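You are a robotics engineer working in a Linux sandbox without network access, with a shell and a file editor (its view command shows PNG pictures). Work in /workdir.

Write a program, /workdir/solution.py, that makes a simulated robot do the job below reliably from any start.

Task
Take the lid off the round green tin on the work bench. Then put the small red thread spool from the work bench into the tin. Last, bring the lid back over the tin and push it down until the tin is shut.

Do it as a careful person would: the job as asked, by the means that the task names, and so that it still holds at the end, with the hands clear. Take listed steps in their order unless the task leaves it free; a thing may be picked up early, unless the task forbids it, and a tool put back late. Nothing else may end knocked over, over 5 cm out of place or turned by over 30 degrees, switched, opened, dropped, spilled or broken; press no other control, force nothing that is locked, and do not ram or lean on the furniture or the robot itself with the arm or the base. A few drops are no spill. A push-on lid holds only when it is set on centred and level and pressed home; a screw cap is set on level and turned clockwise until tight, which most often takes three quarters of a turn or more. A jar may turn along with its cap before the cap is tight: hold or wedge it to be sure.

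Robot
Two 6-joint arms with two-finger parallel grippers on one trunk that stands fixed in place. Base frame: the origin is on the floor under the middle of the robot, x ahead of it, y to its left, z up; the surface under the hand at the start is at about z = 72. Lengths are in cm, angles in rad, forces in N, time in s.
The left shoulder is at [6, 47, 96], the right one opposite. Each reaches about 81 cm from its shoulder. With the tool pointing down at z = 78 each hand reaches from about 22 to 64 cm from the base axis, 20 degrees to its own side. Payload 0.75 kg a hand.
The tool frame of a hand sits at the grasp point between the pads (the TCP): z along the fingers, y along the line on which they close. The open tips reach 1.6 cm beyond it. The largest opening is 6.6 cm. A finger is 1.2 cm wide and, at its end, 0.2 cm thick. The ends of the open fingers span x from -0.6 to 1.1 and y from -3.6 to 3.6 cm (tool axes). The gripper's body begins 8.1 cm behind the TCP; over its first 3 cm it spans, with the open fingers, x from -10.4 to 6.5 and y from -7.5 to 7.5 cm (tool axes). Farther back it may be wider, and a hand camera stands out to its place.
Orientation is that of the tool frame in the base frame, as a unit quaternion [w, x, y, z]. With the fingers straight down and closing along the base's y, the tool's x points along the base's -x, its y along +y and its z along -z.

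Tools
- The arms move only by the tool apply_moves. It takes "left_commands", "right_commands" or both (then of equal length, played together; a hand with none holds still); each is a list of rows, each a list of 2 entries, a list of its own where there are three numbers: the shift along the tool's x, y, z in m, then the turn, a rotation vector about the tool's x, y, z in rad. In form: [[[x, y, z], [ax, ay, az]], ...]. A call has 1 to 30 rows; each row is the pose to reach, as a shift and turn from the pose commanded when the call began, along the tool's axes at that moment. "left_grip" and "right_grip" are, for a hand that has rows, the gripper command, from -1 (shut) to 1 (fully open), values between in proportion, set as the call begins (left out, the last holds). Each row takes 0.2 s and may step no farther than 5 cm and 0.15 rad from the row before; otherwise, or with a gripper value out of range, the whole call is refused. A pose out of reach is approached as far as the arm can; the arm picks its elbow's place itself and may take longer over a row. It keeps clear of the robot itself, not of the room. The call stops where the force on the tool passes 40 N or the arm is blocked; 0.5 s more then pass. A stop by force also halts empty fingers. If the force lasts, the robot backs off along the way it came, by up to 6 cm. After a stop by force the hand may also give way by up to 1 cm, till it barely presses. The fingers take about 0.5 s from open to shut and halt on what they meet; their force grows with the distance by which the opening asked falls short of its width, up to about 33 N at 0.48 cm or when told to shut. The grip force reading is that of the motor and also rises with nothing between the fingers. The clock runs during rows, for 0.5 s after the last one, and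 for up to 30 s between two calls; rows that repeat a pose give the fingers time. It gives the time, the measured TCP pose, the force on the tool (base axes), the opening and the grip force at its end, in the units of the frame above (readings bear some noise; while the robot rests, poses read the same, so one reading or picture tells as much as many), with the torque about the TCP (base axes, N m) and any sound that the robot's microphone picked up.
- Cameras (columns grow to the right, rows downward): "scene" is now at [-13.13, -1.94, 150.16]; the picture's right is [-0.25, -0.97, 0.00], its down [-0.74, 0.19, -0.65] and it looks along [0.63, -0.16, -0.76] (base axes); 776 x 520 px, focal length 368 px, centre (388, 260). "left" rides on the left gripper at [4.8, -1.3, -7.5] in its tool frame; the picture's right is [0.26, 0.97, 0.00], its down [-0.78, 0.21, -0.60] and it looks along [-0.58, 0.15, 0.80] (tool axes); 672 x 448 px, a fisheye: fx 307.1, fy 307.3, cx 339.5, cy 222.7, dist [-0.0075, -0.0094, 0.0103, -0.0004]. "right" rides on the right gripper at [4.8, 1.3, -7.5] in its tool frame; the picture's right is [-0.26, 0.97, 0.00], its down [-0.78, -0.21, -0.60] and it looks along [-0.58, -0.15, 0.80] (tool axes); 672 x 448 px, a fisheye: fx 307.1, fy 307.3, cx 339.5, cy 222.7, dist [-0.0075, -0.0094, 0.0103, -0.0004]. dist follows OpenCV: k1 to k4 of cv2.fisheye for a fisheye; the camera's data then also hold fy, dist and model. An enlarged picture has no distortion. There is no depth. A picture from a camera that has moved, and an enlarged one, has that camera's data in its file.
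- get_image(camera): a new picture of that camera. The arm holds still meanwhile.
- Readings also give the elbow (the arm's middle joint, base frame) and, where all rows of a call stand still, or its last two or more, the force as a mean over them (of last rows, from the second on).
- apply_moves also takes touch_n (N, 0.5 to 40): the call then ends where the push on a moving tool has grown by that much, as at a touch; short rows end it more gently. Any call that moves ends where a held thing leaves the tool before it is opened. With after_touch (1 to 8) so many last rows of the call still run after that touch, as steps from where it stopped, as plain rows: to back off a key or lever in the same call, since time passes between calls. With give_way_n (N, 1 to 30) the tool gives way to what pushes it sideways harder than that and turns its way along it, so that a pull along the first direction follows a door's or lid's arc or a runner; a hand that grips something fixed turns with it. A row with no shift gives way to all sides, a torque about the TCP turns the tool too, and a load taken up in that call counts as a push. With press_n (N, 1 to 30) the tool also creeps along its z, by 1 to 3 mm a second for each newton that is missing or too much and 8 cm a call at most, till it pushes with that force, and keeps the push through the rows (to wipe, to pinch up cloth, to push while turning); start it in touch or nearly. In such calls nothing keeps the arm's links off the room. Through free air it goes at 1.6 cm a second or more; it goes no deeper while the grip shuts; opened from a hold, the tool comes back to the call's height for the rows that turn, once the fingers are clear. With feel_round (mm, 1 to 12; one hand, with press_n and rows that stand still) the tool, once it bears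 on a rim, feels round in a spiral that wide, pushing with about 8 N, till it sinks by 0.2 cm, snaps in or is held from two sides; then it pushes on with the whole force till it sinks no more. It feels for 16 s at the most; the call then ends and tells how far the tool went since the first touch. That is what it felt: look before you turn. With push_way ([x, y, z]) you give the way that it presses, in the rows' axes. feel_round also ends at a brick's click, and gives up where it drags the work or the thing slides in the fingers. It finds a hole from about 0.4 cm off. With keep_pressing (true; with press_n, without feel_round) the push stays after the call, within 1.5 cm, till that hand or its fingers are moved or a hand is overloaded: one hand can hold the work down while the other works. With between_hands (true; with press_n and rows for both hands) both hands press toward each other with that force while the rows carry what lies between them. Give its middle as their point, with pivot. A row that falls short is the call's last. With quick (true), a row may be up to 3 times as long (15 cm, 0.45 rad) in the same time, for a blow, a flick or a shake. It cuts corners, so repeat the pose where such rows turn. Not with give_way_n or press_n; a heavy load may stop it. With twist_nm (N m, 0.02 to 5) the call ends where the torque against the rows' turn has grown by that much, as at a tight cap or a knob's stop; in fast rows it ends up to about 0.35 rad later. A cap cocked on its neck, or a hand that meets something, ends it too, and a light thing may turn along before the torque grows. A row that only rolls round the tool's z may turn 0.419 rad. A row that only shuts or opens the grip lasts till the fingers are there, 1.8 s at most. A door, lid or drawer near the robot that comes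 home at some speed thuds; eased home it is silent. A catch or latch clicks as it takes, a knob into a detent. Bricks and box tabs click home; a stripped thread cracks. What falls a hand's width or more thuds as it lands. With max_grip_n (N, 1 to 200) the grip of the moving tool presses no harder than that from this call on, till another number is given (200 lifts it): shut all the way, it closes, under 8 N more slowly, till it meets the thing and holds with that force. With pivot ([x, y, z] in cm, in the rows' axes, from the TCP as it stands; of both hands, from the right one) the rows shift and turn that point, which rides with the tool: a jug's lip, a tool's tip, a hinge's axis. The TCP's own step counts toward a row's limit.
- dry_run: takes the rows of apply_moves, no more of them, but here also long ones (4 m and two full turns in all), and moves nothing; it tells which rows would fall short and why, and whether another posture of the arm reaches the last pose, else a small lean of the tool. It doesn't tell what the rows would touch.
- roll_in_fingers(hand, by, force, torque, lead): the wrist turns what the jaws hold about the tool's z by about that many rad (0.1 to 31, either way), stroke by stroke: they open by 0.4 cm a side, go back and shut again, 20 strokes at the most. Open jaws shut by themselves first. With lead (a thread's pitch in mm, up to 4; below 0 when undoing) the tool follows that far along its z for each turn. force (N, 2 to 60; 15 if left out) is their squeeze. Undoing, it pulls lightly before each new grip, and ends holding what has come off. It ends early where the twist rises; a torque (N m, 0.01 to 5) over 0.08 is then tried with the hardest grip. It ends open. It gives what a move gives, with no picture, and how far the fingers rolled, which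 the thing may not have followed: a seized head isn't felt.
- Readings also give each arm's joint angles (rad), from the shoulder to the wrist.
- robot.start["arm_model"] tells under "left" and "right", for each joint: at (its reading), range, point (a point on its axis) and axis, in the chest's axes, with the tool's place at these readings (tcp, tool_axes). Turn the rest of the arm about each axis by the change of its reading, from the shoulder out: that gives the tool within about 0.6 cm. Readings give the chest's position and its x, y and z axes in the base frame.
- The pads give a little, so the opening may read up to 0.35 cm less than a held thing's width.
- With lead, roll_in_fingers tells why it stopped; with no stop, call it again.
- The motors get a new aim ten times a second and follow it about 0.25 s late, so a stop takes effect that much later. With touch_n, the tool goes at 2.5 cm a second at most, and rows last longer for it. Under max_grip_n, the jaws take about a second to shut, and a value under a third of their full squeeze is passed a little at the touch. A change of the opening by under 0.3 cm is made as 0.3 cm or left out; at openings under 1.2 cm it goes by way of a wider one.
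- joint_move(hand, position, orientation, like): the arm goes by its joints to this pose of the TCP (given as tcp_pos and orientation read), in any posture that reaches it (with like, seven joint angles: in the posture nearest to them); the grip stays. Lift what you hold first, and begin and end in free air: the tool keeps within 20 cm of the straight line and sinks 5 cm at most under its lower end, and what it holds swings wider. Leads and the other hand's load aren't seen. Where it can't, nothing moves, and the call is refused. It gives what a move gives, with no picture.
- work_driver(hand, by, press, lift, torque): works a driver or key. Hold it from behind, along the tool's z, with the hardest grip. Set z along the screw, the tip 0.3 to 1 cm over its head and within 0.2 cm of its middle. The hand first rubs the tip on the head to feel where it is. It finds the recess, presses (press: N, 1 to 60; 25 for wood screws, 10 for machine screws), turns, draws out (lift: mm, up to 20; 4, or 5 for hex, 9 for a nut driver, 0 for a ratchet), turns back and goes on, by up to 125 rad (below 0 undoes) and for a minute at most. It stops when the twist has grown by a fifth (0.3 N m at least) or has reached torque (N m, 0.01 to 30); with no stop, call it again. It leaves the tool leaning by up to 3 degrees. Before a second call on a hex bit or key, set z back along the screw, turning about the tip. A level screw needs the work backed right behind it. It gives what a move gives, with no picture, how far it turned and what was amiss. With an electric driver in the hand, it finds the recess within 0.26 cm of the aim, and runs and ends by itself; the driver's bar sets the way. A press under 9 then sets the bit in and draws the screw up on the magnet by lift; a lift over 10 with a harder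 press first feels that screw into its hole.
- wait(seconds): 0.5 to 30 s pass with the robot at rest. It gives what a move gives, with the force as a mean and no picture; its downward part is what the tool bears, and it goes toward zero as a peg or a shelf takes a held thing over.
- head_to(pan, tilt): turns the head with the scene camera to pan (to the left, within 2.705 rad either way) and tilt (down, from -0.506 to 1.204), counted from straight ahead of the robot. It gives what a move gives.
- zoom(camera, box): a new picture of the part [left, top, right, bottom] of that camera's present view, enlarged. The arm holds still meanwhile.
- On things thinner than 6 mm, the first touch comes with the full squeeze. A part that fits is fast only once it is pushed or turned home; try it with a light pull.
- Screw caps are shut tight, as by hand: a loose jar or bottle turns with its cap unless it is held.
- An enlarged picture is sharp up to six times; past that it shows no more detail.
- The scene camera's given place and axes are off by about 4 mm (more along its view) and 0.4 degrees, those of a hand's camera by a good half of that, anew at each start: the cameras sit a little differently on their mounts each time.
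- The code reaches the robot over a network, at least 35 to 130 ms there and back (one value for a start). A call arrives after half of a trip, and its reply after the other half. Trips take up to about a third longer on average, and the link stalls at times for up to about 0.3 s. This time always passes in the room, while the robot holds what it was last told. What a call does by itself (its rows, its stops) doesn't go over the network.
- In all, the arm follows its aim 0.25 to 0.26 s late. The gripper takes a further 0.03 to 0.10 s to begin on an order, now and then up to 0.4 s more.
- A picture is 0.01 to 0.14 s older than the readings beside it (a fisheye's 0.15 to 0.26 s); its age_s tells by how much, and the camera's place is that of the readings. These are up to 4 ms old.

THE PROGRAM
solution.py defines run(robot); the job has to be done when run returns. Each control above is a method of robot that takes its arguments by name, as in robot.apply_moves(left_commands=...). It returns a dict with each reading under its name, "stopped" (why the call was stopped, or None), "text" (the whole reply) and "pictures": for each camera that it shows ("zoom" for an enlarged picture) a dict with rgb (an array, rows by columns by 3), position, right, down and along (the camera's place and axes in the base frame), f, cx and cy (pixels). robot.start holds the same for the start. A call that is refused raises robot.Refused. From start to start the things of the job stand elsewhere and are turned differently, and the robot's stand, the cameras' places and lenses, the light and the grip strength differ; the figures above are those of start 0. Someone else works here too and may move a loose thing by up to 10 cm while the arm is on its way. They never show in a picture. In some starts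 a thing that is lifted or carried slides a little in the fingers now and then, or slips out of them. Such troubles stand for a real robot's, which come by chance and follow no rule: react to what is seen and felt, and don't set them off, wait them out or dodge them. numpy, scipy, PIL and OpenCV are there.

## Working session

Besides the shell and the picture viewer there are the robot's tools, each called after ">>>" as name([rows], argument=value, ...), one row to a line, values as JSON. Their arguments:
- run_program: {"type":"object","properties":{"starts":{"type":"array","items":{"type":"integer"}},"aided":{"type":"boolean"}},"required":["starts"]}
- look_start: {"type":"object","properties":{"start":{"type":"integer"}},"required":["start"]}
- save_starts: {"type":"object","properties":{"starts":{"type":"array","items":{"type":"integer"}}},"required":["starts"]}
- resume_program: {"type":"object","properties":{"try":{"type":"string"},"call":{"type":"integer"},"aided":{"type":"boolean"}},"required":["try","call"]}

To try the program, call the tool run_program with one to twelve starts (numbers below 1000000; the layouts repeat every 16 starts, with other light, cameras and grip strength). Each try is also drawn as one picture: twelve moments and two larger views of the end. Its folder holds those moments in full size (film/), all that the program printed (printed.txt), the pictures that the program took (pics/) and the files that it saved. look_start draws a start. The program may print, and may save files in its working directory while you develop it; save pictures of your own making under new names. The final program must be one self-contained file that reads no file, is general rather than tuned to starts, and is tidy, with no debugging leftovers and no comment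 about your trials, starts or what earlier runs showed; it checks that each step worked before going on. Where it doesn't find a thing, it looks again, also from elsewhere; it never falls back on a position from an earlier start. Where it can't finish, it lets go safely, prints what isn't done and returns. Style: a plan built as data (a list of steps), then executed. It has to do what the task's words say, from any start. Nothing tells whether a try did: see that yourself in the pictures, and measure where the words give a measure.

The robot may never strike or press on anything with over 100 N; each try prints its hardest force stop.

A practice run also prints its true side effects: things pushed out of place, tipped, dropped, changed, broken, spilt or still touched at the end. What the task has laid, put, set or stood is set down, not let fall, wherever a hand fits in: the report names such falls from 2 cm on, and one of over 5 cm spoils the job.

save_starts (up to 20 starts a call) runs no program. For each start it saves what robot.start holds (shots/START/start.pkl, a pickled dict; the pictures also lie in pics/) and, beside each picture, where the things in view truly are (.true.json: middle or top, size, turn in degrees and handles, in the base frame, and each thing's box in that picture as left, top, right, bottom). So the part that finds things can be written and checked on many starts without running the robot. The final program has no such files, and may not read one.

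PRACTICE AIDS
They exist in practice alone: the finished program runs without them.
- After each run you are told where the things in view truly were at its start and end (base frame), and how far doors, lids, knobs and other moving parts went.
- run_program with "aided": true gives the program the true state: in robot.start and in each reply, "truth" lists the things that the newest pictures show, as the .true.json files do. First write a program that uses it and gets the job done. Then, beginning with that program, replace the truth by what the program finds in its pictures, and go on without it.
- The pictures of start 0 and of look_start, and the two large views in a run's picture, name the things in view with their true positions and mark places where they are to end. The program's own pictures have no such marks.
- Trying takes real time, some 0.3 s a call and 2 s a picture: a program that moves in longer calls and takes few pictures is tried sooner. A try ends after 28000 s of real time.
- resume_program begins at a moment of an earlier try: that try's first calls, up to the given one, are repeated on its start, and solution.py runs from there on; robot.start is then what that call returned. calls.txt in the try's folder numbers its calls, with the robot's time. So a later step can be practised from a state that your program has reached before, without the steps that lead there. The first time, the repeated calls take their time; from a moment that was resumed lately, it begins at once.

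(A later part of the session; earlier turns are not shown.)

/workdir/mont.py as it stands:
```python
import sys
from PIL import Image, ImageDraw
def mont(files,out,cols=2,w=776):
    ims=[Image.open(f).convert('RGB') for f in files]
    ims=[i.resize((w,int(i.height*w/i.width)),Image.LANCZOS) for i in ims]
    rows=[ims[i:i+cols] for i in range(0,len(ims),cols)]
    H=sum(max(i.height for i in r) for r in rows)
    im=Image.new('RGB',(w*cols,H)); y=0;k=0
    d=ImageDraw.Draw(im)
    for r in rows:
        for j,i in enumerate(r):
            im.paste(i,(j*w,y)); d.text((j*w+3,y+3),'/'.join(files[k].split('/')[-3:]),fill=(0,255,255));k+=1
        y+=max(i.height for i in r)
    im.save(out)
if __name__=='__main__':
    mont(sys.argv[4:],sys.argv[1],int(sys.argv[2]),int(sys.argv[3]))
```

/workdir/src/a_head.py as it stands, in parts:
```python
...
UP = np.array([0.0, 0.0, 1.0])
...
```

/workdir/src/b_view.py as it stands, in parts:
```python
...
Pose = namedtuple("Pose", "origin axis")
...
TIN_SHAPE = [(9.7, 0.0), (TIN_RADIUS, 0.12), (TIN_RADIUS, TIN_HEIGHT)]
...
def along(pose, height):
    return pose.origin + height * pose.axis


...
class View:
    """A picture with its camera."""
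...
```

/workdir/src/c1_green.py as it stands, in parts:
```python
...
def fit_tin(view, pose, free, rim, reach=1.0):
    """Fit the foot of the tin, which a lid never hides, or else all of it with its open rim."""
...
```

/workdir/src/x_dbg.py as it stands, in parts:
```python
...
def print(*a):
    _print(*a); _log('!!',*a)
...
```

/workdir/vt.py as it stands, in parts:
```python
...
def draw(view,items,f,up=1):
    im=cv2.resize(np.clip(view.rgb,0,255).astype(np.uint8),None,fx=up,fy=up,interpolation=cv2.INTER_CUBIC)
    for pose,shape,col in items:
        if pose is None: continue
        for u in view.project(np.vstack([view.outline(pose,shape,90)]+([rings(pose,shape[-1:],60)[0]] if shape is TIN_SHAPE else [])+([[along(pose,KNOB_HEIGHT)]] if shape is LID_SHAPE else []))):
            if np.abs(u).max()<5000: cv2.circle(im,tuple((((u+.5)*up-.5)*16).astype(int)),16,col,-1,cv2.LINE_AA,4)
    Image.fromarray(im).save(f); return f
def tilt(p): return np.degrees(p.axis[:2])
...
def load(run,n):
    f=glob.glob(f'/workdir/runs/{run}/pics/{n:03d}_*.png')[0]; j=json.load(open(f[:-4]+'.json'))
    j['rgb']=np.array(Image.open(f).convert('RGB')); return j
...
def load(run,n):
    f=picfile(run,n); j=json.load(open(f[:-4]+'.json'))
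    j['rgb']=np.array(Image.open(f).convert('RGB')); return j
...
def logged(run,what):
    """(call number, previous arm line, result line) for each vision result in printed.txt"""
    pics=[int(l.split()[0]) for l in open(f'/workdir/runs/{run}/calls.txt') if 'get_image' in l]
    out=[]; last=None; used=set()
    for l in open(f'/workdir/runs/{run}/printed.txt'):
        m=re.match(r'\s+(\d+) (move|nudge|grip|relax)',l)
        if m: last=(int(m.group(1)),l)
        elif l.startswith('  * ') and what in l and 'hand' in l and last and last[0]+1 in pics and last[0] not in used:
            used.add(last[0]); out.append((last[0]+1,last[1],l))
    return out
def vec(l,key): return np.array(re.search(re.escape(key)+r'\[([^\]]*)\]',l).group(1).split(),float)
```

>>> run_program(starts=[17,21,23,24,25,26,27,28], aided=true)

```text
start 17: the program ran to its end; ended at 242 s after 174 calls; force stops 0; side effects: none; picture: runs/012_start17/film.png
truly, at the start (base frame, cm): biscuit tin middle [46.4, -10.2, 76.2], turned -83.0 degrees; thread spool middle [46.2, 10.1, 74.1], turned 159.0 degrees; lid middle [46.4, -10.2, 80.8], turned -83.0 degrees; long wound shuttle middle [58.0, 14.4, 72.7], turned -82.0 degrees; weaving comb middle [66.4, 12.7, 72.5], turned -90.0 degrees
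truly, at the end (base frame, cm): biscuit tin middle [46.5, -10.4, 76.2], turned -83.0 degrees; thread spool middle [46.6, -10.5, 74.5], turned -173.0 degrees; lid middle [46.5, -10.4, 80.8], turned -81.0 degrees
truly, parts that move: kitchen scale tare button slides from 0 (shut) to 2 (open) mm: -0 at the start, -0 to -0 on the way, -0 at the end; top left pedestal drawer slides from 0 (shut) to 425 (open) mm: 0 at the start, 0 to 0 on the way, 0 at the end; top right pedestal drawer slides from 0 (shut) to 425 (open) mm: 0 at the start, 0 to 0 on the way, 0 at the end; second right pedestal drawer slides from 0 (shut) to 425 (open) mm: 0 at the start, 0 to 0 on the way, 0 at the end; second left pedestal drawer slides from 0 (shut) to 425 (open) mm: 0 at the start, 0 to 0 on the way, 0 at the end
Trying to shut the tin: the lid keeps riding on the rim.
Done: the spool is in the tin and the tin is shut.

start 21: the program ran to its end; ended at 137 s after 101 calls; force stops 0; side effects: none; picture: runs/012_start21/film.png
truly, at the start (base frame, cm): biscuit tin middle [40.8, -3.9, 76.2], turned -87.0 degrees; thread spool middle [46.3, 19.4, 74.1], turned 44.0 degrees; lid middle [40.8, -3.9, 80.8], turned -87.0 degrees; long wound shuttle middle [53.9, 19.9, 72.7], turned -85.0 degrees; weaving comb middle [62.2, 17.7, 72.5], turned -94.0 degrees
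truly, at the end (base frame, cm): biscuit tin middle [40.6, -4.1, 76.2], turned -87.0 degrees; thread spool middle [40.2, -9.7, 74.5], turned 19.0 degrees; kitchen scale tare button middle [56.5, -26.5, 73.9], slid to -0.0 (shut 0.0, open 0.2); lid middle [40.6, -4.1, 80.8], turned -85.0 degrees; threading hook middle [60.3, 40.2, 72.4], turned -75.0 degrees; long wound shuttle middle [53.9, 19.9, 72.7], turned -85.0 degrees
truly, parts that move: kitchen scale tare button slides from 0 (shut) to 2 (open) mm: -0 at the start, -0 to -0 on the way, -0 at the end; top left pedestal drawer slides from 0 (shut) to 425 (open) mm: 0 at the start, 0 to 0 on the way, 0 at the end; top right pedestal drawer slides from 0 (shut) to 425 (open) mm: 0 at the start, 0 to 0 on the way, 0 at the end; second right pedestal drawer slides from 0 (shut) to 425 (open) mm: 0 at the start, 0 to 0 on the way, 0 at the end
Trying to shut the tin: the lid slipped out of the fingers.
Done: the spool is in the tin and the tin is shut.

start 23: the program ran to its end; ended at 158 s after 113 calls; force stops 0; side effects: none; picture: runs/012_start23/film.png
truly, at the start (base frame, cm): biscuit tin middle [46.3, -7.1, 76.2], turned -91.0 degrees; thread spool middle [36.6, 19.6, 74.1], turned 5.0 degrees; lid middle [46.3, -7.1, 80.8], turned -91.0 degrees; kitchen scale tare button middle [60.2, -30.9, 73.9], slid to -0.0 (shut 0.0, open 0.2); kitchen scale middle [68.9, -25.6, 72.9], turned -91.0 degrees
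truly, at the end (base frame, cm): biscuit tin middle [46.6, -6.9, 76.2], turned -91.0 degrees; thread spool middle [47.0, -6.2, 74.5], turned -9.0 degrees; lid middle [46.6, -6.9, 80.8], turned -91.0 degrees; kitchen scale tare button middle [60.2, -30.9, 73.9], slid to -0.0 (shut 0.0, open 0.2)
truly, parts that move: kitchen scale tare button slides from 0 (shut) to 2 (open) mm: -0 at the start, -0 to -0 on the way, -0 at the end; top left pedestal drawer slides from 0 (shut) to 425 (open) mm: 0 at the start, 0 to 0 on the way, 0 at the end; second left pedestal drawer slides from 0 (shut) to 425 (open) mm: 0 at the start, 0 to 0 on the way, 0 at the end; top right pedestal drawer slides from 0 (shut) to 425 (open) mm: 0 at the start, 0 to 0 on the way, 0 at the end; second right pedestal drawer slides from 0 (shut) to 425 (open) mm: 0 at the start, 0 to 0 on the way, 0 at the end
Done: the spool is in the tin and the tin is shut.

start 24: the program ran to its end; ended at 251 s after 177 calls; force stops 0; side effects: none; picture: runs/012_start24/film.png
truly, at the start (base frame, cm): biscuit tin middle [41.9, -11.7, 76.2], turned -92.0 degrees; thread spool middle [34.6, 12.2, 74.1], turned -22.0 degrees; lid middle [41.9, -11.7, 80.8], turned -92.0 degrees; long wound shuttle middle [57.3, 10.7, 72.7], turned -91.0 degrees; kitchen scale tare button middle [55.3, -35.7, 73.9], slid to -0.0 (shut 0.0, open 0.2); kitchen scale middle [64.1, -30.6, 72.9], turned -92.0 degrees; weaving comb middle [65.3, 7.7, 72.5], turned -99.0 degrees
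truly, at the end (base frame, cm): biscuit tin middle [41.7, -11.8, 76.2], turned -93.0 degrees; thread spool middle [41.6, -12.8, 74.5], turned 40.0 degrees; lid middle [41.7, -11.8, 80.8], turned -102.0 degrees; kitchen scale tare button middle [55.3, -35.7, 73.9], slid to -0.0 (shut 0.0, open 0.2)
truly, parts that move: kitchen scale tare button slides from 0 (shut) to 2 (open) mm: -0 at the start, -0 to -0 on the way, -0 at the end; top left pedestal drawer slides from 0 (shut) to 425 (open) mm: 0 at the start, 0 to 0 on the way, 0 at the end; top right pedestal drawer slides from 0 (shut) to 425 (open) mm: 0 at the start, 0 to 0 on the way, 0 at the end; second left pedestal drawer slides from 0 (shut) to 425 (open) mm: 0 at the start, 0 to 0 on the way, 0 at the end
Trying to take the lid off the tin: the lid slipped out of the fingers.
Trying to shut the tin: the lid slipped out of the fingers.
Trying to shut the tin: the lid slipped out of the fingers.
Done: the spool is in the tin and the tin is shut.

start 25: the program ran to its end; ended at 268 s after 193 calls; force stops 0; side effects: none; picture: runs/012_start25/film.png
truly, at the start (base frame, cm): biscuit tin middle [40.9, -0.8, 76.2], turned -87.0 degrees; thread spool middle [29.8, 16.4, 74.1], turned 155.0 degrees; lid middle [40.9, -0.8, 80.8], turned -87.0 degrees; long wound shuttle middle [54.3, 22.8, 72.7], turned -86.0 degrees
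truly, at the end (base frame, cm): biscuit tin middle [40.6, -1.1, 76.2], turned -87.0 degrees; thread spool middle [31.6, 16.5, 74.1], turned 154.0 degrees; lid middle [39.7, -25.8, 73.7], turned -106.0 degrees; long wound shuttle middle [54.3, 22.8, 72.7], turned -86.0 degrees; kitchen scale tare button middle [56.4, -23.6, 73.9], slid to -0.0 (shut 0.0, open 0.2)
truly, parts that move: kitchen scale tare button slides from 0 (shut) to 2 (open) mm: -0 at the start, -0 to -0 on the way, -0 at the end; top left pedestal drawer slides from 0 (shut) to 425 (open) mm: 0 at the start, 0 to 0 on the way, 0 at the end; top right pedestal drawer slides from 0 (shut) to 425 (open) mm: 0 at the start, 0 to 0 on the way, 0 at the end; second right pedestal drawer slides from 0 (shut) to 425 (open) mm: 0 at the start, 0 to 0 on the way, 0 at the end
Trying to put the spool into the tin: the hand's camera does not show the tin.
Trying to put the spool into the tin: the hand's camera does not show the tin.
Trying to put the spool into the tin: the hand's camera does not show the tin.
Trying to put the spool into the tin: the hand's camera does not show the tin.
Trying to put the spool into the tin: the hand's camera does not show the tin.
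Trying to put the spool into the tin: the hand's camera does not show the tin.
Not done: put the spool into the tin; shut the tin.

start 26: the program ran to its end; ended at 149 s after 107 calls; force stops 0; side effects: none; picture: runs/012_start26/film.png
truly, at the start (base frame, cm): biscuit tin middle [45.5, -10.1, 76.2], turned -89.0 degrees; thread spool middle [35.8, 15.0, 74.1], turned -117.0 degrees; lid middle [45.5, -10.1, 80.8], turned -89.0 degrees; kitchen scale tare button middle [60.4, -33.3, 73.9], slid to -0.0 (shut 0.0, open 0.2)
truly, at the end (base frame, cm): biscuit tin middle [45.4, -10.1, 76.2], turned -88.0 degrees; thread spool middle [46.5, -10.1, 74.5], turned -128.0 degrees; lid middle [45.4, -10.1, 80.8], turned -89.0 degrees; kitchen scale tare button middle [60.4, -33.3, 73.9], slid to -0.0 (shut 0.0, open 0.2)
truly, parts that move: kitchen scale tare button slides from 0 (shut) to 2 (open) mm: -0 at the start, -0 to -0 on the way, -0 at the end; top left pedestal drawer slides from 0 (shut) to 425 (open) mm: 0 at the start, 0 to 0 on the way, 0 at the end; second left pedestal drawer slides from 0 (shut) to 425 (open) mm: 0 at the start, 0 to 0 on the way, 0 at the end; top right pedestal drawer slides from 0 (shut) to 425 (open) mm: 0 at the start, 0 to 0 on the way, 0 at the end; second right pedestal drawer slides from 0 (shut) to 425 (open) mm: 0 at the start, 0 to 0 on the way, 0 at the end
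Done: the spool is in the tin and the tin is shut.

start 27: the program ran to its end; ended at 138 s after 109 calls; force stops 0; side effects: none; picture: runs/012_start27/film.png
truly, at the start (base frame, cm): biscuit tin middle [37.1, -1.8, 76.2], turned -90.0 degrees; thread spool middle [30.0, 12.1, 74.1], turned 120.0 degrees; lid middle [37.1, -1.8, 80.8], turned -90.0 degrees; kitchen scale tare button middle [51.6, -25.2, 73.9], slid to -0.0 (shut 0.0, open 0.2); kitchen scale middle [60.2, -19.7, 72.9], turned -90.0 degrees; long wound shuttle middle [51.4, 21.3, 72.7], turned -88.0 degrees
truly, at the end (base frame, cm): biscuit tin middle [37.1, -1.8, 76.2], turned -89.0 degrees; thread spool middle [36.2, -1.5, 74.5], turned 111.0 degrees; kitchen scale tare button middle [51.6, -25.2, 73.9], slid to -0.0 (shut 0.0, open 0.2); long wound shuttle middle [51.4, 21.3, 72.7], turned -88.0 degrees; threading hook middle [58.8, 41.2, 72.4], turned -78.0 degrees; lid middle [37.1, -1.8, 80.8], turned -89.0 degrees
truly, parts that move: kitchen scale tare button slides from 0 (shut) to 2 (open) mm: -0 at the start, -0 to -0 on the way, -0 at the end
Trying to put the spool into the tin: the hand's camera does not show the spool.
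Done: the spool is in the tin and the tin is shut.

start 28: the program ran to its end; ended at 147 s after 108 calls; force stops 0; side effects: none; picture: runs/012_start28/film.png
truly, at the start (base frame, cm): biscuit tin middle [41.6, -6.5, 76.2], turned -94.0 degrees; thread spool middle [44.8, 22.0, 74.1], turned -17.0 degrees; lid middle [41.6, -6.5, 80.8], turned -94.0 degrees; long wound shuttle middle [57.8, 15.3, 72.7], turned -93.0 degrees; kitchen scale tare button middle [54.2, -31.0, 73.9], slid to -0.0 (shut 0.0, open 0.2); weaving comb middle [65.7, 12.0, 72.5], turned -101.0 degrees; kitchen scale middle [63.2, -26.2, 72.9], turned -94.0 degrees
truly, at the end (base frame, cm): biscuit tin middle [41.3, -6.6, 76.2], turned -94.0 degrees; thread spool middle [40.8, -6.3, 74.5], turned -21.0 degrees; kitchen scale tare button middle [54.2, -31.0, 73.9], slid to -0.0 (shut 0.0, open 0.2); lid middle [41.3, -6.6, 80.8], turned -94.0 degrees
truly, parts that move: kitchen scale tare button slides from 0 (shut) to 2 (open) mm: -0 at the start, -0 to -0 on the way, -0 at the end; top left pedestal drawer slides from 0 (shut) to 425 (open) mm: 0 at the start, 0 to 0 on the way, 0 at the end; second left pedestal drawer slides from 0 (shut) to 425 (open) mm: 0 at the start, 0 to 0 on the way, 0 at the end
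Done: the spool is in the tin and the tin is shut.
```

```bash
cd /workdir && sed -n '/== pick_up_spool/,$p' runs/012_start25/dbg.txt | cut -c1-230 | head -48; grep "fit_tin hand" runs/012_*/dbg.txt | cut -c1-120
```

```text
== pick_up_spool
  * fit_tin scene 0.95 [40.37 -1.64 72.  ] tilt [0. 0.] 0.2s
  * find_spool scene 0.7 [29.55 15.99 74.15] tilt [-0.19 -0.05] 1.9s
  way left ((0.0, np.float64(-0.8136385751612562)), WayIn(lean=np.float64(0.1), height=3.1, short=np.float64(0.75)))
  way right ((-2.1816498148142287, np.float64(-3.8550425911927064)), WayIn(lean=np.float64(0.40000000000000013), height=4.3, short=np.float64(0.0)))
    39 grip l t 50.4 p [ 29.96  38.06 105.15] F [12 -5  6] ld [  0 -17   5  -4  -3  -1] o 5.2  L[ 39.7  -25.8   72.02]/0 T[40.6 -1.1 72. ]/0 S[29.8 16.4 74.1]/0
    40 move l t 53.6 p [26.67 19.94 85.18] e [-0.04  0.21 -0.47] F [-6 10  3] ld [ 6 13 -6 -5 -6  1] o 5.2  L[ 39.7  -25.8   72.02]/0 T[40.6 -1.1 72. ]/0 S[29.8 16.4 74.1]/0
  * fit_spool hand 0.75 [29.79 16.89 73.73] tilt [0.6  1.35] 0.1s
    42 move l t 55.6 p [29.44 17.43 79.21] e [ 0.02  0.07 -0.19] F [-7  8  5] ld [ -4  15  -3   1 -10   1] o 5.2  L[ 39.7  -25.8   72.02]/0 T[40.6 -1.1 72. ]/0 S[29.8 16.4 74.1]/0
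  * fit_spool hand 0.74 [30.22 16.99 73.85] tilt [0.63 1.28] 0.1s
    44 move l t 57.2 p [30.4  16.78 75.11] e [-0.04  0.06  0.01] F [-8  8  7] ld [-4 19 -6 -1 -9 -3] o 5.2  L[ 39.7  -25.8   72.02]/0 T[40.6 -1.1 72. ]/0 S[29.8 16.4 74.1]/0
  * fit_spool hand 0.77 [30.41 17.14 73.86] tilt [0.84 0.46] 0.1s
    46 nudge l t 58.5 p [30.81 16.7  74.85] e [ 0.17 -0.15  0.04] F [1 0 5] ld [ 1 19  0 -5 -3  0] o 5.2  L[ 39.7  -25.8   72.02]/0 T[40.6 -1.1 72. ]/0 S[29.8 16.4 74.1]/0
    47 nudge l t 59.7 p [30.51 16.94 74.77] e [-0.13  0.09 -0.08] F [ 0  1 -3] ld [ 0 -1  0  4  4 -2] o 5.2  L[ 39.7  -25.8   72.02]/0 T[40.6 -1.1 72. ]/0 S[29.8 16.4 74.1]/0
    48 grip l t 62.5 p [30.45 16.96 74.77] F [ 1 -1  0] ld [ 0 -1  0  4  4 -2] o 2.11  L[ 39.7  -25.8   72.02]/0 T[40.6 -1.1 72. ]/0 S[30.  16.6 74.2]/0
== set_spool_in_tin
    49 move l t 64.7 p [30.31 17.12 85.15] e [-0.14  0.16 -0.12] F [  0   1 -10] ld [  0 -18  -8   5   6  -6] o 2.11  L[ 39.7  -25.8   72.02]/0 T[40.6 -1.1 72. ]/0 S[30.1 16.9 84.5]/1
    50 move l t 66.7 p [35.01  5.7  86.74] e [-0.22  0.07 -0.2 ] F [-10  16  -1] ld [ 4 20 -8  4  9 -5] o 2.11  L[ 39.7  -25.8   72.02]/0 T[40.6 -1.1 72. ]/0 S[34.7  5.4 86.1]/1
  * fit_tin hand 0.3 [40.53 -0.56 71.81] tilt [0. 0.] 0.1s
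!! Trying to put the spool into the tin: the hand's camera does not show the tin.
    52 move l t 68.0 p [35.18  5.63 86.8 ] e [ 0.17 -0.07  0.06] F [ 5 -6  0] ld [-1 -2  3  3 -1  0] o 2.11  L[ 39.7  -25.8   72.02]/0 T[40.6 -1.1 72. ]/0 S[34.9  5.3 86.2]/1
    53 move l t 69.8 p [30.67 16.84 86.99] e [ 0.22 -0.12  0.25] F [ 10 -13  -3] ld [ -3 -18   7  -4  -4  -2] o 2.11  L[ 39.7  -25.8   72.02]/0 T[40.6 -1.1 72. ]/0 S[30.4 16.6 86.3]/1
    54 move l t 72.5 p [30.39 16.84 75.84] e [-0.06 -0.12 -0.13] F [ 2 -2  6] ld [ 3 18  5 -7 -2  6] o 2.11  L[ 39.7  -25.8   72.02]/0 T[40.6 -1.1 72. ]/0 S[29.9 16.4 75.3]/2
    55 nudge l t 73.7 p [30.57 16.84 75.4 ] e [ 0.12 -0.12  0.06] F [1 1 6] ld [ 0 21  0 -3  0 -4] o 2.07  L[ 39.7  -25.8   72.02]/0 T[40.6 -1.1 72. ]/0 S[30.  16.4 74.9]/2
    56 nudge l t 74.8 p [30.41 16.92 74.82] e [-0.04 -0.04 -0.08] F [-3  3  5] ld [ 0 16  0  2 -4  0] o 2.07  L[ 39.7  -25.8   72.02]/0 T[40.6 -1.1 72. ]/0 S[29.9 16.5 74.3]/2
    57 nudge l t 76.0 p [30.53 16.76 74.72] e [ 0.08 -0.2   0.4 ] F [-6  6 15] ld [ 0 30  0 -8 -7  2] o 2.07  L[ 39.7  -25.8   72.02]/0 T[40.6 -1.1 72. ]/0 S[30.  16.4 74.2]/2
    58 relax l t 77.2 p [30.52 16.77 74.72] F [-3  3 -2] ld [ 0  0  0  1 -1  0] o 2.07  L[ 39.7  -25.8   72.02]/0 T[40.6 -1.1 72. ]/0 S[30.  16.4 74.2]/1
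    59 grip l t 78.8 p [30.55 16.81 74.72] F [-1  1 -2] ld [ 0  0  0  1 -1  0] o 4.59  L[ 39.7  -25.8   72.02]/0 T[40.6 -1.1 72. ]/0 S[29.9 16.4 74.1]/0
    60 move l t 81.2 p [30.41 16.8  89.01] e [-0.14 -0.01  0.01] F [ -1   1 -10] ld [  0 -17  -7   0   6   1] o 4.59  L[ 39.7  -25.8   72.02]/0 T[40.6 -1.1 72. ]/0 S[29.9 16.4 74.1]/0
    61 move l t 84.5 p [ 29.82  38.25 105.09] e [-0.19  0.25  0.09] F [ 1 -2 -9] ld [  5 -13  -8  -7   9   6] o 4.59  L[ 39.7  -25.8   72.02]/0 T[40.6 -1.1 72. ]/0 S[29.9 16.4 74.1]/0
== spool_is_in_tin
  * fit_tin scene 0.96 [40.37 -1.65 72.  ] tilt [0. 0.] 0.0s
  * find_spool scene 0.69 [29.71 15.91 74.15] tilt [-0.2  -0.05] 0.9s
== -> False
== pick_up_spool
  * fit_tin scene 0.94 [40.37 -1.64 72.  ] tilt [0. 0.] 0.1s
  * find_spool scene 0.69 [29.7  15.9  74.15] tilt [-0.2  -0.05] 1.0s
  way left ((0.0, np.float64(-0.8135402868680569)), WayIn(lean=np.float64(0.1), height=3.1, short=np.float64(0.75)))
  way right ((-2.1531413563713144, np.float64(-3.8464900536598323)), WayIn(lean=np.float64(0.40000000000000013), height=4.3, short=np.float64(0.0)))
    66 grip l t 88.0 p [ 29.88  38.26 105.17] F [  1  -1 -10] ld [  5 -13  -8  -7   9   6] o 5.17  L[ 39.7  -25.8   72.02]/0 T[40.6 -1.1 72. ]/0 S[29.9 16.4 74.1]/0
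    67 move l t 91.2 p [27.12 19.82 85.22] e [ 0.27  0.18 -0.43] F [-6 10  3] ld [ 5 10 -4  4 -7 -6] o 5.17  L[ 39.7  -25.8   72.02]/0 T[40.6 -1.1 72. ]/0 S[29.9 16.4 74.1]/0
  * fit_spool hand 0.74 [29.91 16.82 73.77] tilt [0.58 1.22] 0.2s
    69 move l t 93.2 p [29.6  17.54 79.32] e [ 0.06  0.25 -0.12] F [-8  9  6] ld [-2 19 -8  7 -4 -6] o 5.17  L[ 39.7  -25.8   72.02]/0 T[40.6 -1.1 72. ]/0 S[29.9 16.4 74.1]/0
  * fit_spool hand 0.75 [30.26 17.01 73.87] tilt [1.   1.09] 0.1s
    71 move l t 94.8 p [30.56 16.85 75.06] e [ 0.08  0.12 -0.06] F [-8  9  7] ld [-2 18 -6  4 -7 -3] o 5.17  L[ 39.7  -25.8   72.02]/0 T[40.6 -1.1 72. ]/0 S[29.9 16.4 74.1]/0
  * fit_spool hand 0.77 [30.54 17.02 73.82] tilt [0.82 0.45] 0.1s
    73 nudge l t 96.3 p [30.85 16.73 75.09] e [ 0.07 -0.    0.03] F [1 0 0] ld [ 0 -1  0 -2 -8 -2] o 5.17  L[ 39.7  -25.8   72.02]/0 T[40.6 -1.1 72. ]/0 S[29.9 16.4 74.1]/0
    74 nudge l t 97.5 p [30.74 16.77 74.67] e [-0.04  0.04 -0.1 ] F [-3  4  6] ld [ 0 18  0  4 -7 -1] o 5.17  L[ 39.7  -25.8   72.02]/0 T[40.6 -1.1 72. ]/0 S[29.9 16.4 74.1]/0
runs/012_start17/dbg.txt:  * fit_tin hand 0.66 [ 46.61 -10.16  71.76] tilt [0. 0.] 0.2s
runs/012_start17/dbg.txt:  * fit_tin hand 0.78 [ 46.86 -10.21  71.94] tilt [0. 0.] 0.2s
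runs/012_start21/dbg.txt:  * fit_tin hand 0.62 [40.11 -5.03 72.26] tilt [0. 0.] 0.2s
runs/012_start21/dbg.txt:  * fit_tin hand 0.72 [40.35 -5.05 72.11] tilt [0. 0.] 0.1s
runs/012_start23/dbg.txt:  * fit_tin hand 0.59 [46.76 -6.7  72.48] tilt [0. 0.] 0.2s
runs/012_start23/dbg.txt:  * fit_tin hand 0.86 [46.62 -6.31 72.2 ] tilt [0. 0.] 0.2s
runs/012_start24/dbg.txt:  * fit_tin hand 0.48 [ 41.64 -13.36  71.04] tilt [0. 0.] 0.3s
runs/012_start24/dbg.txt:  * fit_tin hand 0.56 [ 41.79 -13.29  71.75] tilt [0. 0.] 0.1s
runs/012_start25/dbg.txt:  * fit_tin hand 0.3 [40.53 -0.56 71.81] tilt [0. 0.] 0.1s
runs/012_start25/dbg.txt:  * fit_tin hand 0.31 [40.6  -0.53 71.79] tilt [0. 0.] 0.2s
runs/012_start25/dbg.txt:  * fit_tin hand 0.29 [40.59 -0.52 71.81] tilt [0. 0.] 0.1s
runs/012_start25/dbg.txt:  * fit_tin hand 0.29 [40.61 -0.53 71.75] tilt [0. 0.] 0.1s
runs/012_start25/dbg.txt:  * fit_tin hand 0.33 [40.67 -0.56 71.7 ] tilt [0. 0.] 0.1s
runs/012_start25/dbg.txt:  * fit_tin hand 0.31 [40.57 -0.54 71.79] tilt [0. 0.] 0.1s
runs/012_start26/dbg.txt:  * fit_tin hand 0.45 [46.1  -9.47 72.67] tilt [0. 0.] 0.2s
runs/012_start26/dbg.txt:  * fit_tin hand 0.55 [46.63 -9.36 71.96] tilt [0. 0.] 0.1s
runs/012_start27/dbg.txt:  * fit_tin hand 0.49 [35.74 -3.04 71.85] tilt [0. 0.] 0.1s
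runs/012_start27/dbg.txt:  * fit_tin hand 0.76 [36.27 -2.72 71.79] tilt [0. 0.] 0.1s
runs/012_start28/dbg.txt:  * fit_tin hand 0.58 [41.35 -6.65 72.09] tilt [0. 0.] 0.1s
runs/012_start28/dbg.txt:  * fit_tin hand 0.76 [40.93 -6.22 72.18] tilt [0. 0.] 0.1s
```

```bash
cd /workdir && sed -i "s#for l in open(f'/workdir/runs/{run}/printed.txt'):#for l in open(f'/workdir/runs/{run}/dbg.txt' if os.path.exists(f'/workdir/runs/{run}/dbg.txt') else f'/workdir/runs/{run}/printed.txt'):#" vt.py && cat > t9.py <<'E'
from vt import *
fs=[]; rng=np.random.default_rng(1)
for run in sys.argv[1:]:
  for n,prev,res in logged(run,'fit_tin')[:2]:
    v=View(load(run,n)); T=vec(prev,' T'); out=[]
    for k in range(3):
        g=Pose(T+np.r_[rng.normal(0,.7,2),0],UP)
        a=fit_tin(v,g,3,True,2.0); b=fit_tin(v,a.pose,5,True,1.0); c=fit_tin(v,g,5,True,2.0)
        out.append(f'{a.score:.2f} {b.score:.2f} {c.score:.2f}')
    print(run,n,out,a.pose.origin-T,b.pose.origin-T,tilt(b.pose),along(b.pose,8.5)-T)
    if '25' in run or '24' in run: fs.append(draw(v,[(a.pose,TIN_SHAPE,(255,0,0)),(b.pose,TIN_SHAPE,(0,0,255))],f'/tmp/d{len(fs)}.png'))
mont.mont(fs,'/tmp/m.png',2,672)
E
python3 t9.py $(ls runs | grep -E "^01[12]")
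```

```text
011_start2 49 ['0.45 0.48 0.50', '0.46 0.48 0.50', '0.46 0.49 0.49'] [ 0.11 -0.18 -0.22] [ 0.05 -0.21 -0.27] [0.65 0.47] [ 0.15 -0.14  8.23]
011_start2 51 ['0.63 0.73 0.72', '0.63 0.73 0.72', '0.63 0.73 0.72'] [-0.11 -0.17 -0.37] [-0.17 -0.22 -0.35] [1.04 0.51] [-0.02 -0.14  8.15]
011_start3 49 ['0.62 0.59 0.59', '0.61 0.59 0.59', '0.62 0.59 0.58'] [-0.38 -0.48  0.29] [-0.48 -0.56  0.36] [0.87 0.97] [-0.35 -0.41  8.85]
011_start3 51 ['0.58 0.80 0.79', '0.58 0.80 0.79', '0.58 0.80 0.79'] [-0.16 -0.26  0.23] [-0.11 -0.36  0.25] [0.85 1.63] [ 0.02 -0.11  8.75]
011_start4 49 ['0.44 0.67 0.66', '0.44 0.67 0.66', '0.44 0.67 0.66'] [ 0.41  0.38 -0.72] [ 0.48  0.61 -0.72] [-0.71 -1.91] [0.37 0.33 7.78]
011_start4 51 ['0.64 0.88 0.88', '0.62 0.88 0.88', '0.62 0.88 0.88'] [ 0.41  0.27 -0.48] [ 0.37  0.39 -0.49] [-0.7  -1.63] [0.27 0.15 8.  ]
012_start17 69 ['0.66 0.69 0.67', '0.66 0.69 0.68', '0.66 0.69 0.67'] [ 0.31  0.44 -0.24] [0.38 0.46 0.  ] [-0.59 -0.54] [0.3  0.38 8.5 ]
012_start17 71 ['0.78 0.85 0.84', '0.78 0.85 0.84', '0.78 0.84 0.83'] [ 0.56  0.39 -0.06] [ 0.54  0.42 -0.08] [-0.29 -1.21] [0.5  0.24 8.42]
012_start21 47 ['0.63 0.65 0.65', '0.62 0.65 0.64', '0.62 0.65 0.64'] [-0.39 -0.83  0.26] [-0.44 -0.88  0.43] [0.72 2.39] [-0.33 -0.53  8.92]
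012_start21 49 ['0.72 0.88 0.86', '0.72 0.88 0.87', '0.72 0.88 0.86'] [-0.15 -0.85  0.11] [-0.18 -0.85  0.1 ] [0.15 1.83] [-0.16 -0.57  8.6 ]
012_start23 70 ['0.59 0.79 0.78', '0.59 0.79 0.78', '0.59 0.78 0.78'] [0.56 0.4  0.49] [0.6  0.55 0.33] [-0.84 -1.45] [0.47 0.34 8.83]
012_start23 72 ['0.86 0.99 0.99', '0.86 0.98 0.98', '0.86 0.98 0.98'] [0.42 0.79 0.2 ] [0.4  0.81 0.19] [-0.13 -1.37] [0.38 0.61 8.69]
012_start24 89 ['0.49 0.72 0.72', '0.49 0.72 0.72', '0.49 0.72 0.71'] [-0.06 -1.46 -0.96] [-0.11 -1.63 -0.59] [1.94 3.63] [ 0.18 -1.09  7.89]
012_start24 91 ['0.57 0.93 0.91', '0.56 0.92 0.92', '0.56 0.92 0.92'] [ 0.09 -1.39 -0.24] [ 0.1  -1.46 -0.15] [2.19 3.42] [ 0.43 -0.95  8.33]
012_start25 51 ['0.29 0.59 0.61', '0.29 0.59 0.61', '0.29 0.60 0.61'] [-0.07  0.54 -0.19] [-0.53  0.51 -0.32] [3.08 0.67] [-0.07  0.61  8.17]
012_start25 78 ['0.31 0.59 0.60', '0.31 0.59 0.60', '0.08 0.28 0.40'] [ 0.04 -1.93  1.39] [-0.21  1.16  4.22] [  3.6  -11.25] [ 0.33 -0.51 12.54]
012_start26 69 ['0.45 0.81 0.80', '0.46 0.81 0.80', '0.45 0.81 0.80'] [0.7  0.73 0.67] [0.95 0.74 0.28] [-4.81  0.86] [0.23 0.87 8.75]
012_start26 71 ['0.55 0.83 0.84', '0.56 0.84 0.84', '0.55 0.83 0.84'] [ 1.24  0.84 -0.05] [ 1.23  0.74 -0.12] [-5.44 -0.09] [0.43 0.72 8.35]
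012_start27 62 ['0.49 0.55 0.54', '0.49 0.55 0.54', '0.49 0.55 0.54'] [-1.16 -0.94 -0.15] [-1.23 -1.06 -0.1 ] [0.51 0.98] [-1.15 -0.92  8.4 ]
012_start27 64 ['0.76 0.86 0.86', '0.74 0.86 0.86', '0.74 0.86 0.86'] [-0.62 -0.62 -0.22] [-0.58 -0.77 -0.16] [1.22 2.13] [-0.4  -0.46  8.34]
012_start28 69 ['0.58 0.69 0.67', '0.59 0.68 0.67', '0.58 0.68 0.67'] [ 0.15 -0.05  0.09] [0.02 0.01 0.1 ] [ 1.11 -0.74] [ 0.18 -0.1   8.6 ]
012_start28 71 ['0.76 0.91 0.90', '0.76 0.91 0.90', '0.76 0.91 0.90'] [-0.27  0.38  0.18] [-0.24  0.43  0.2 ] [ 1.6  -0.38] [-0.    0.37  8.69]
```

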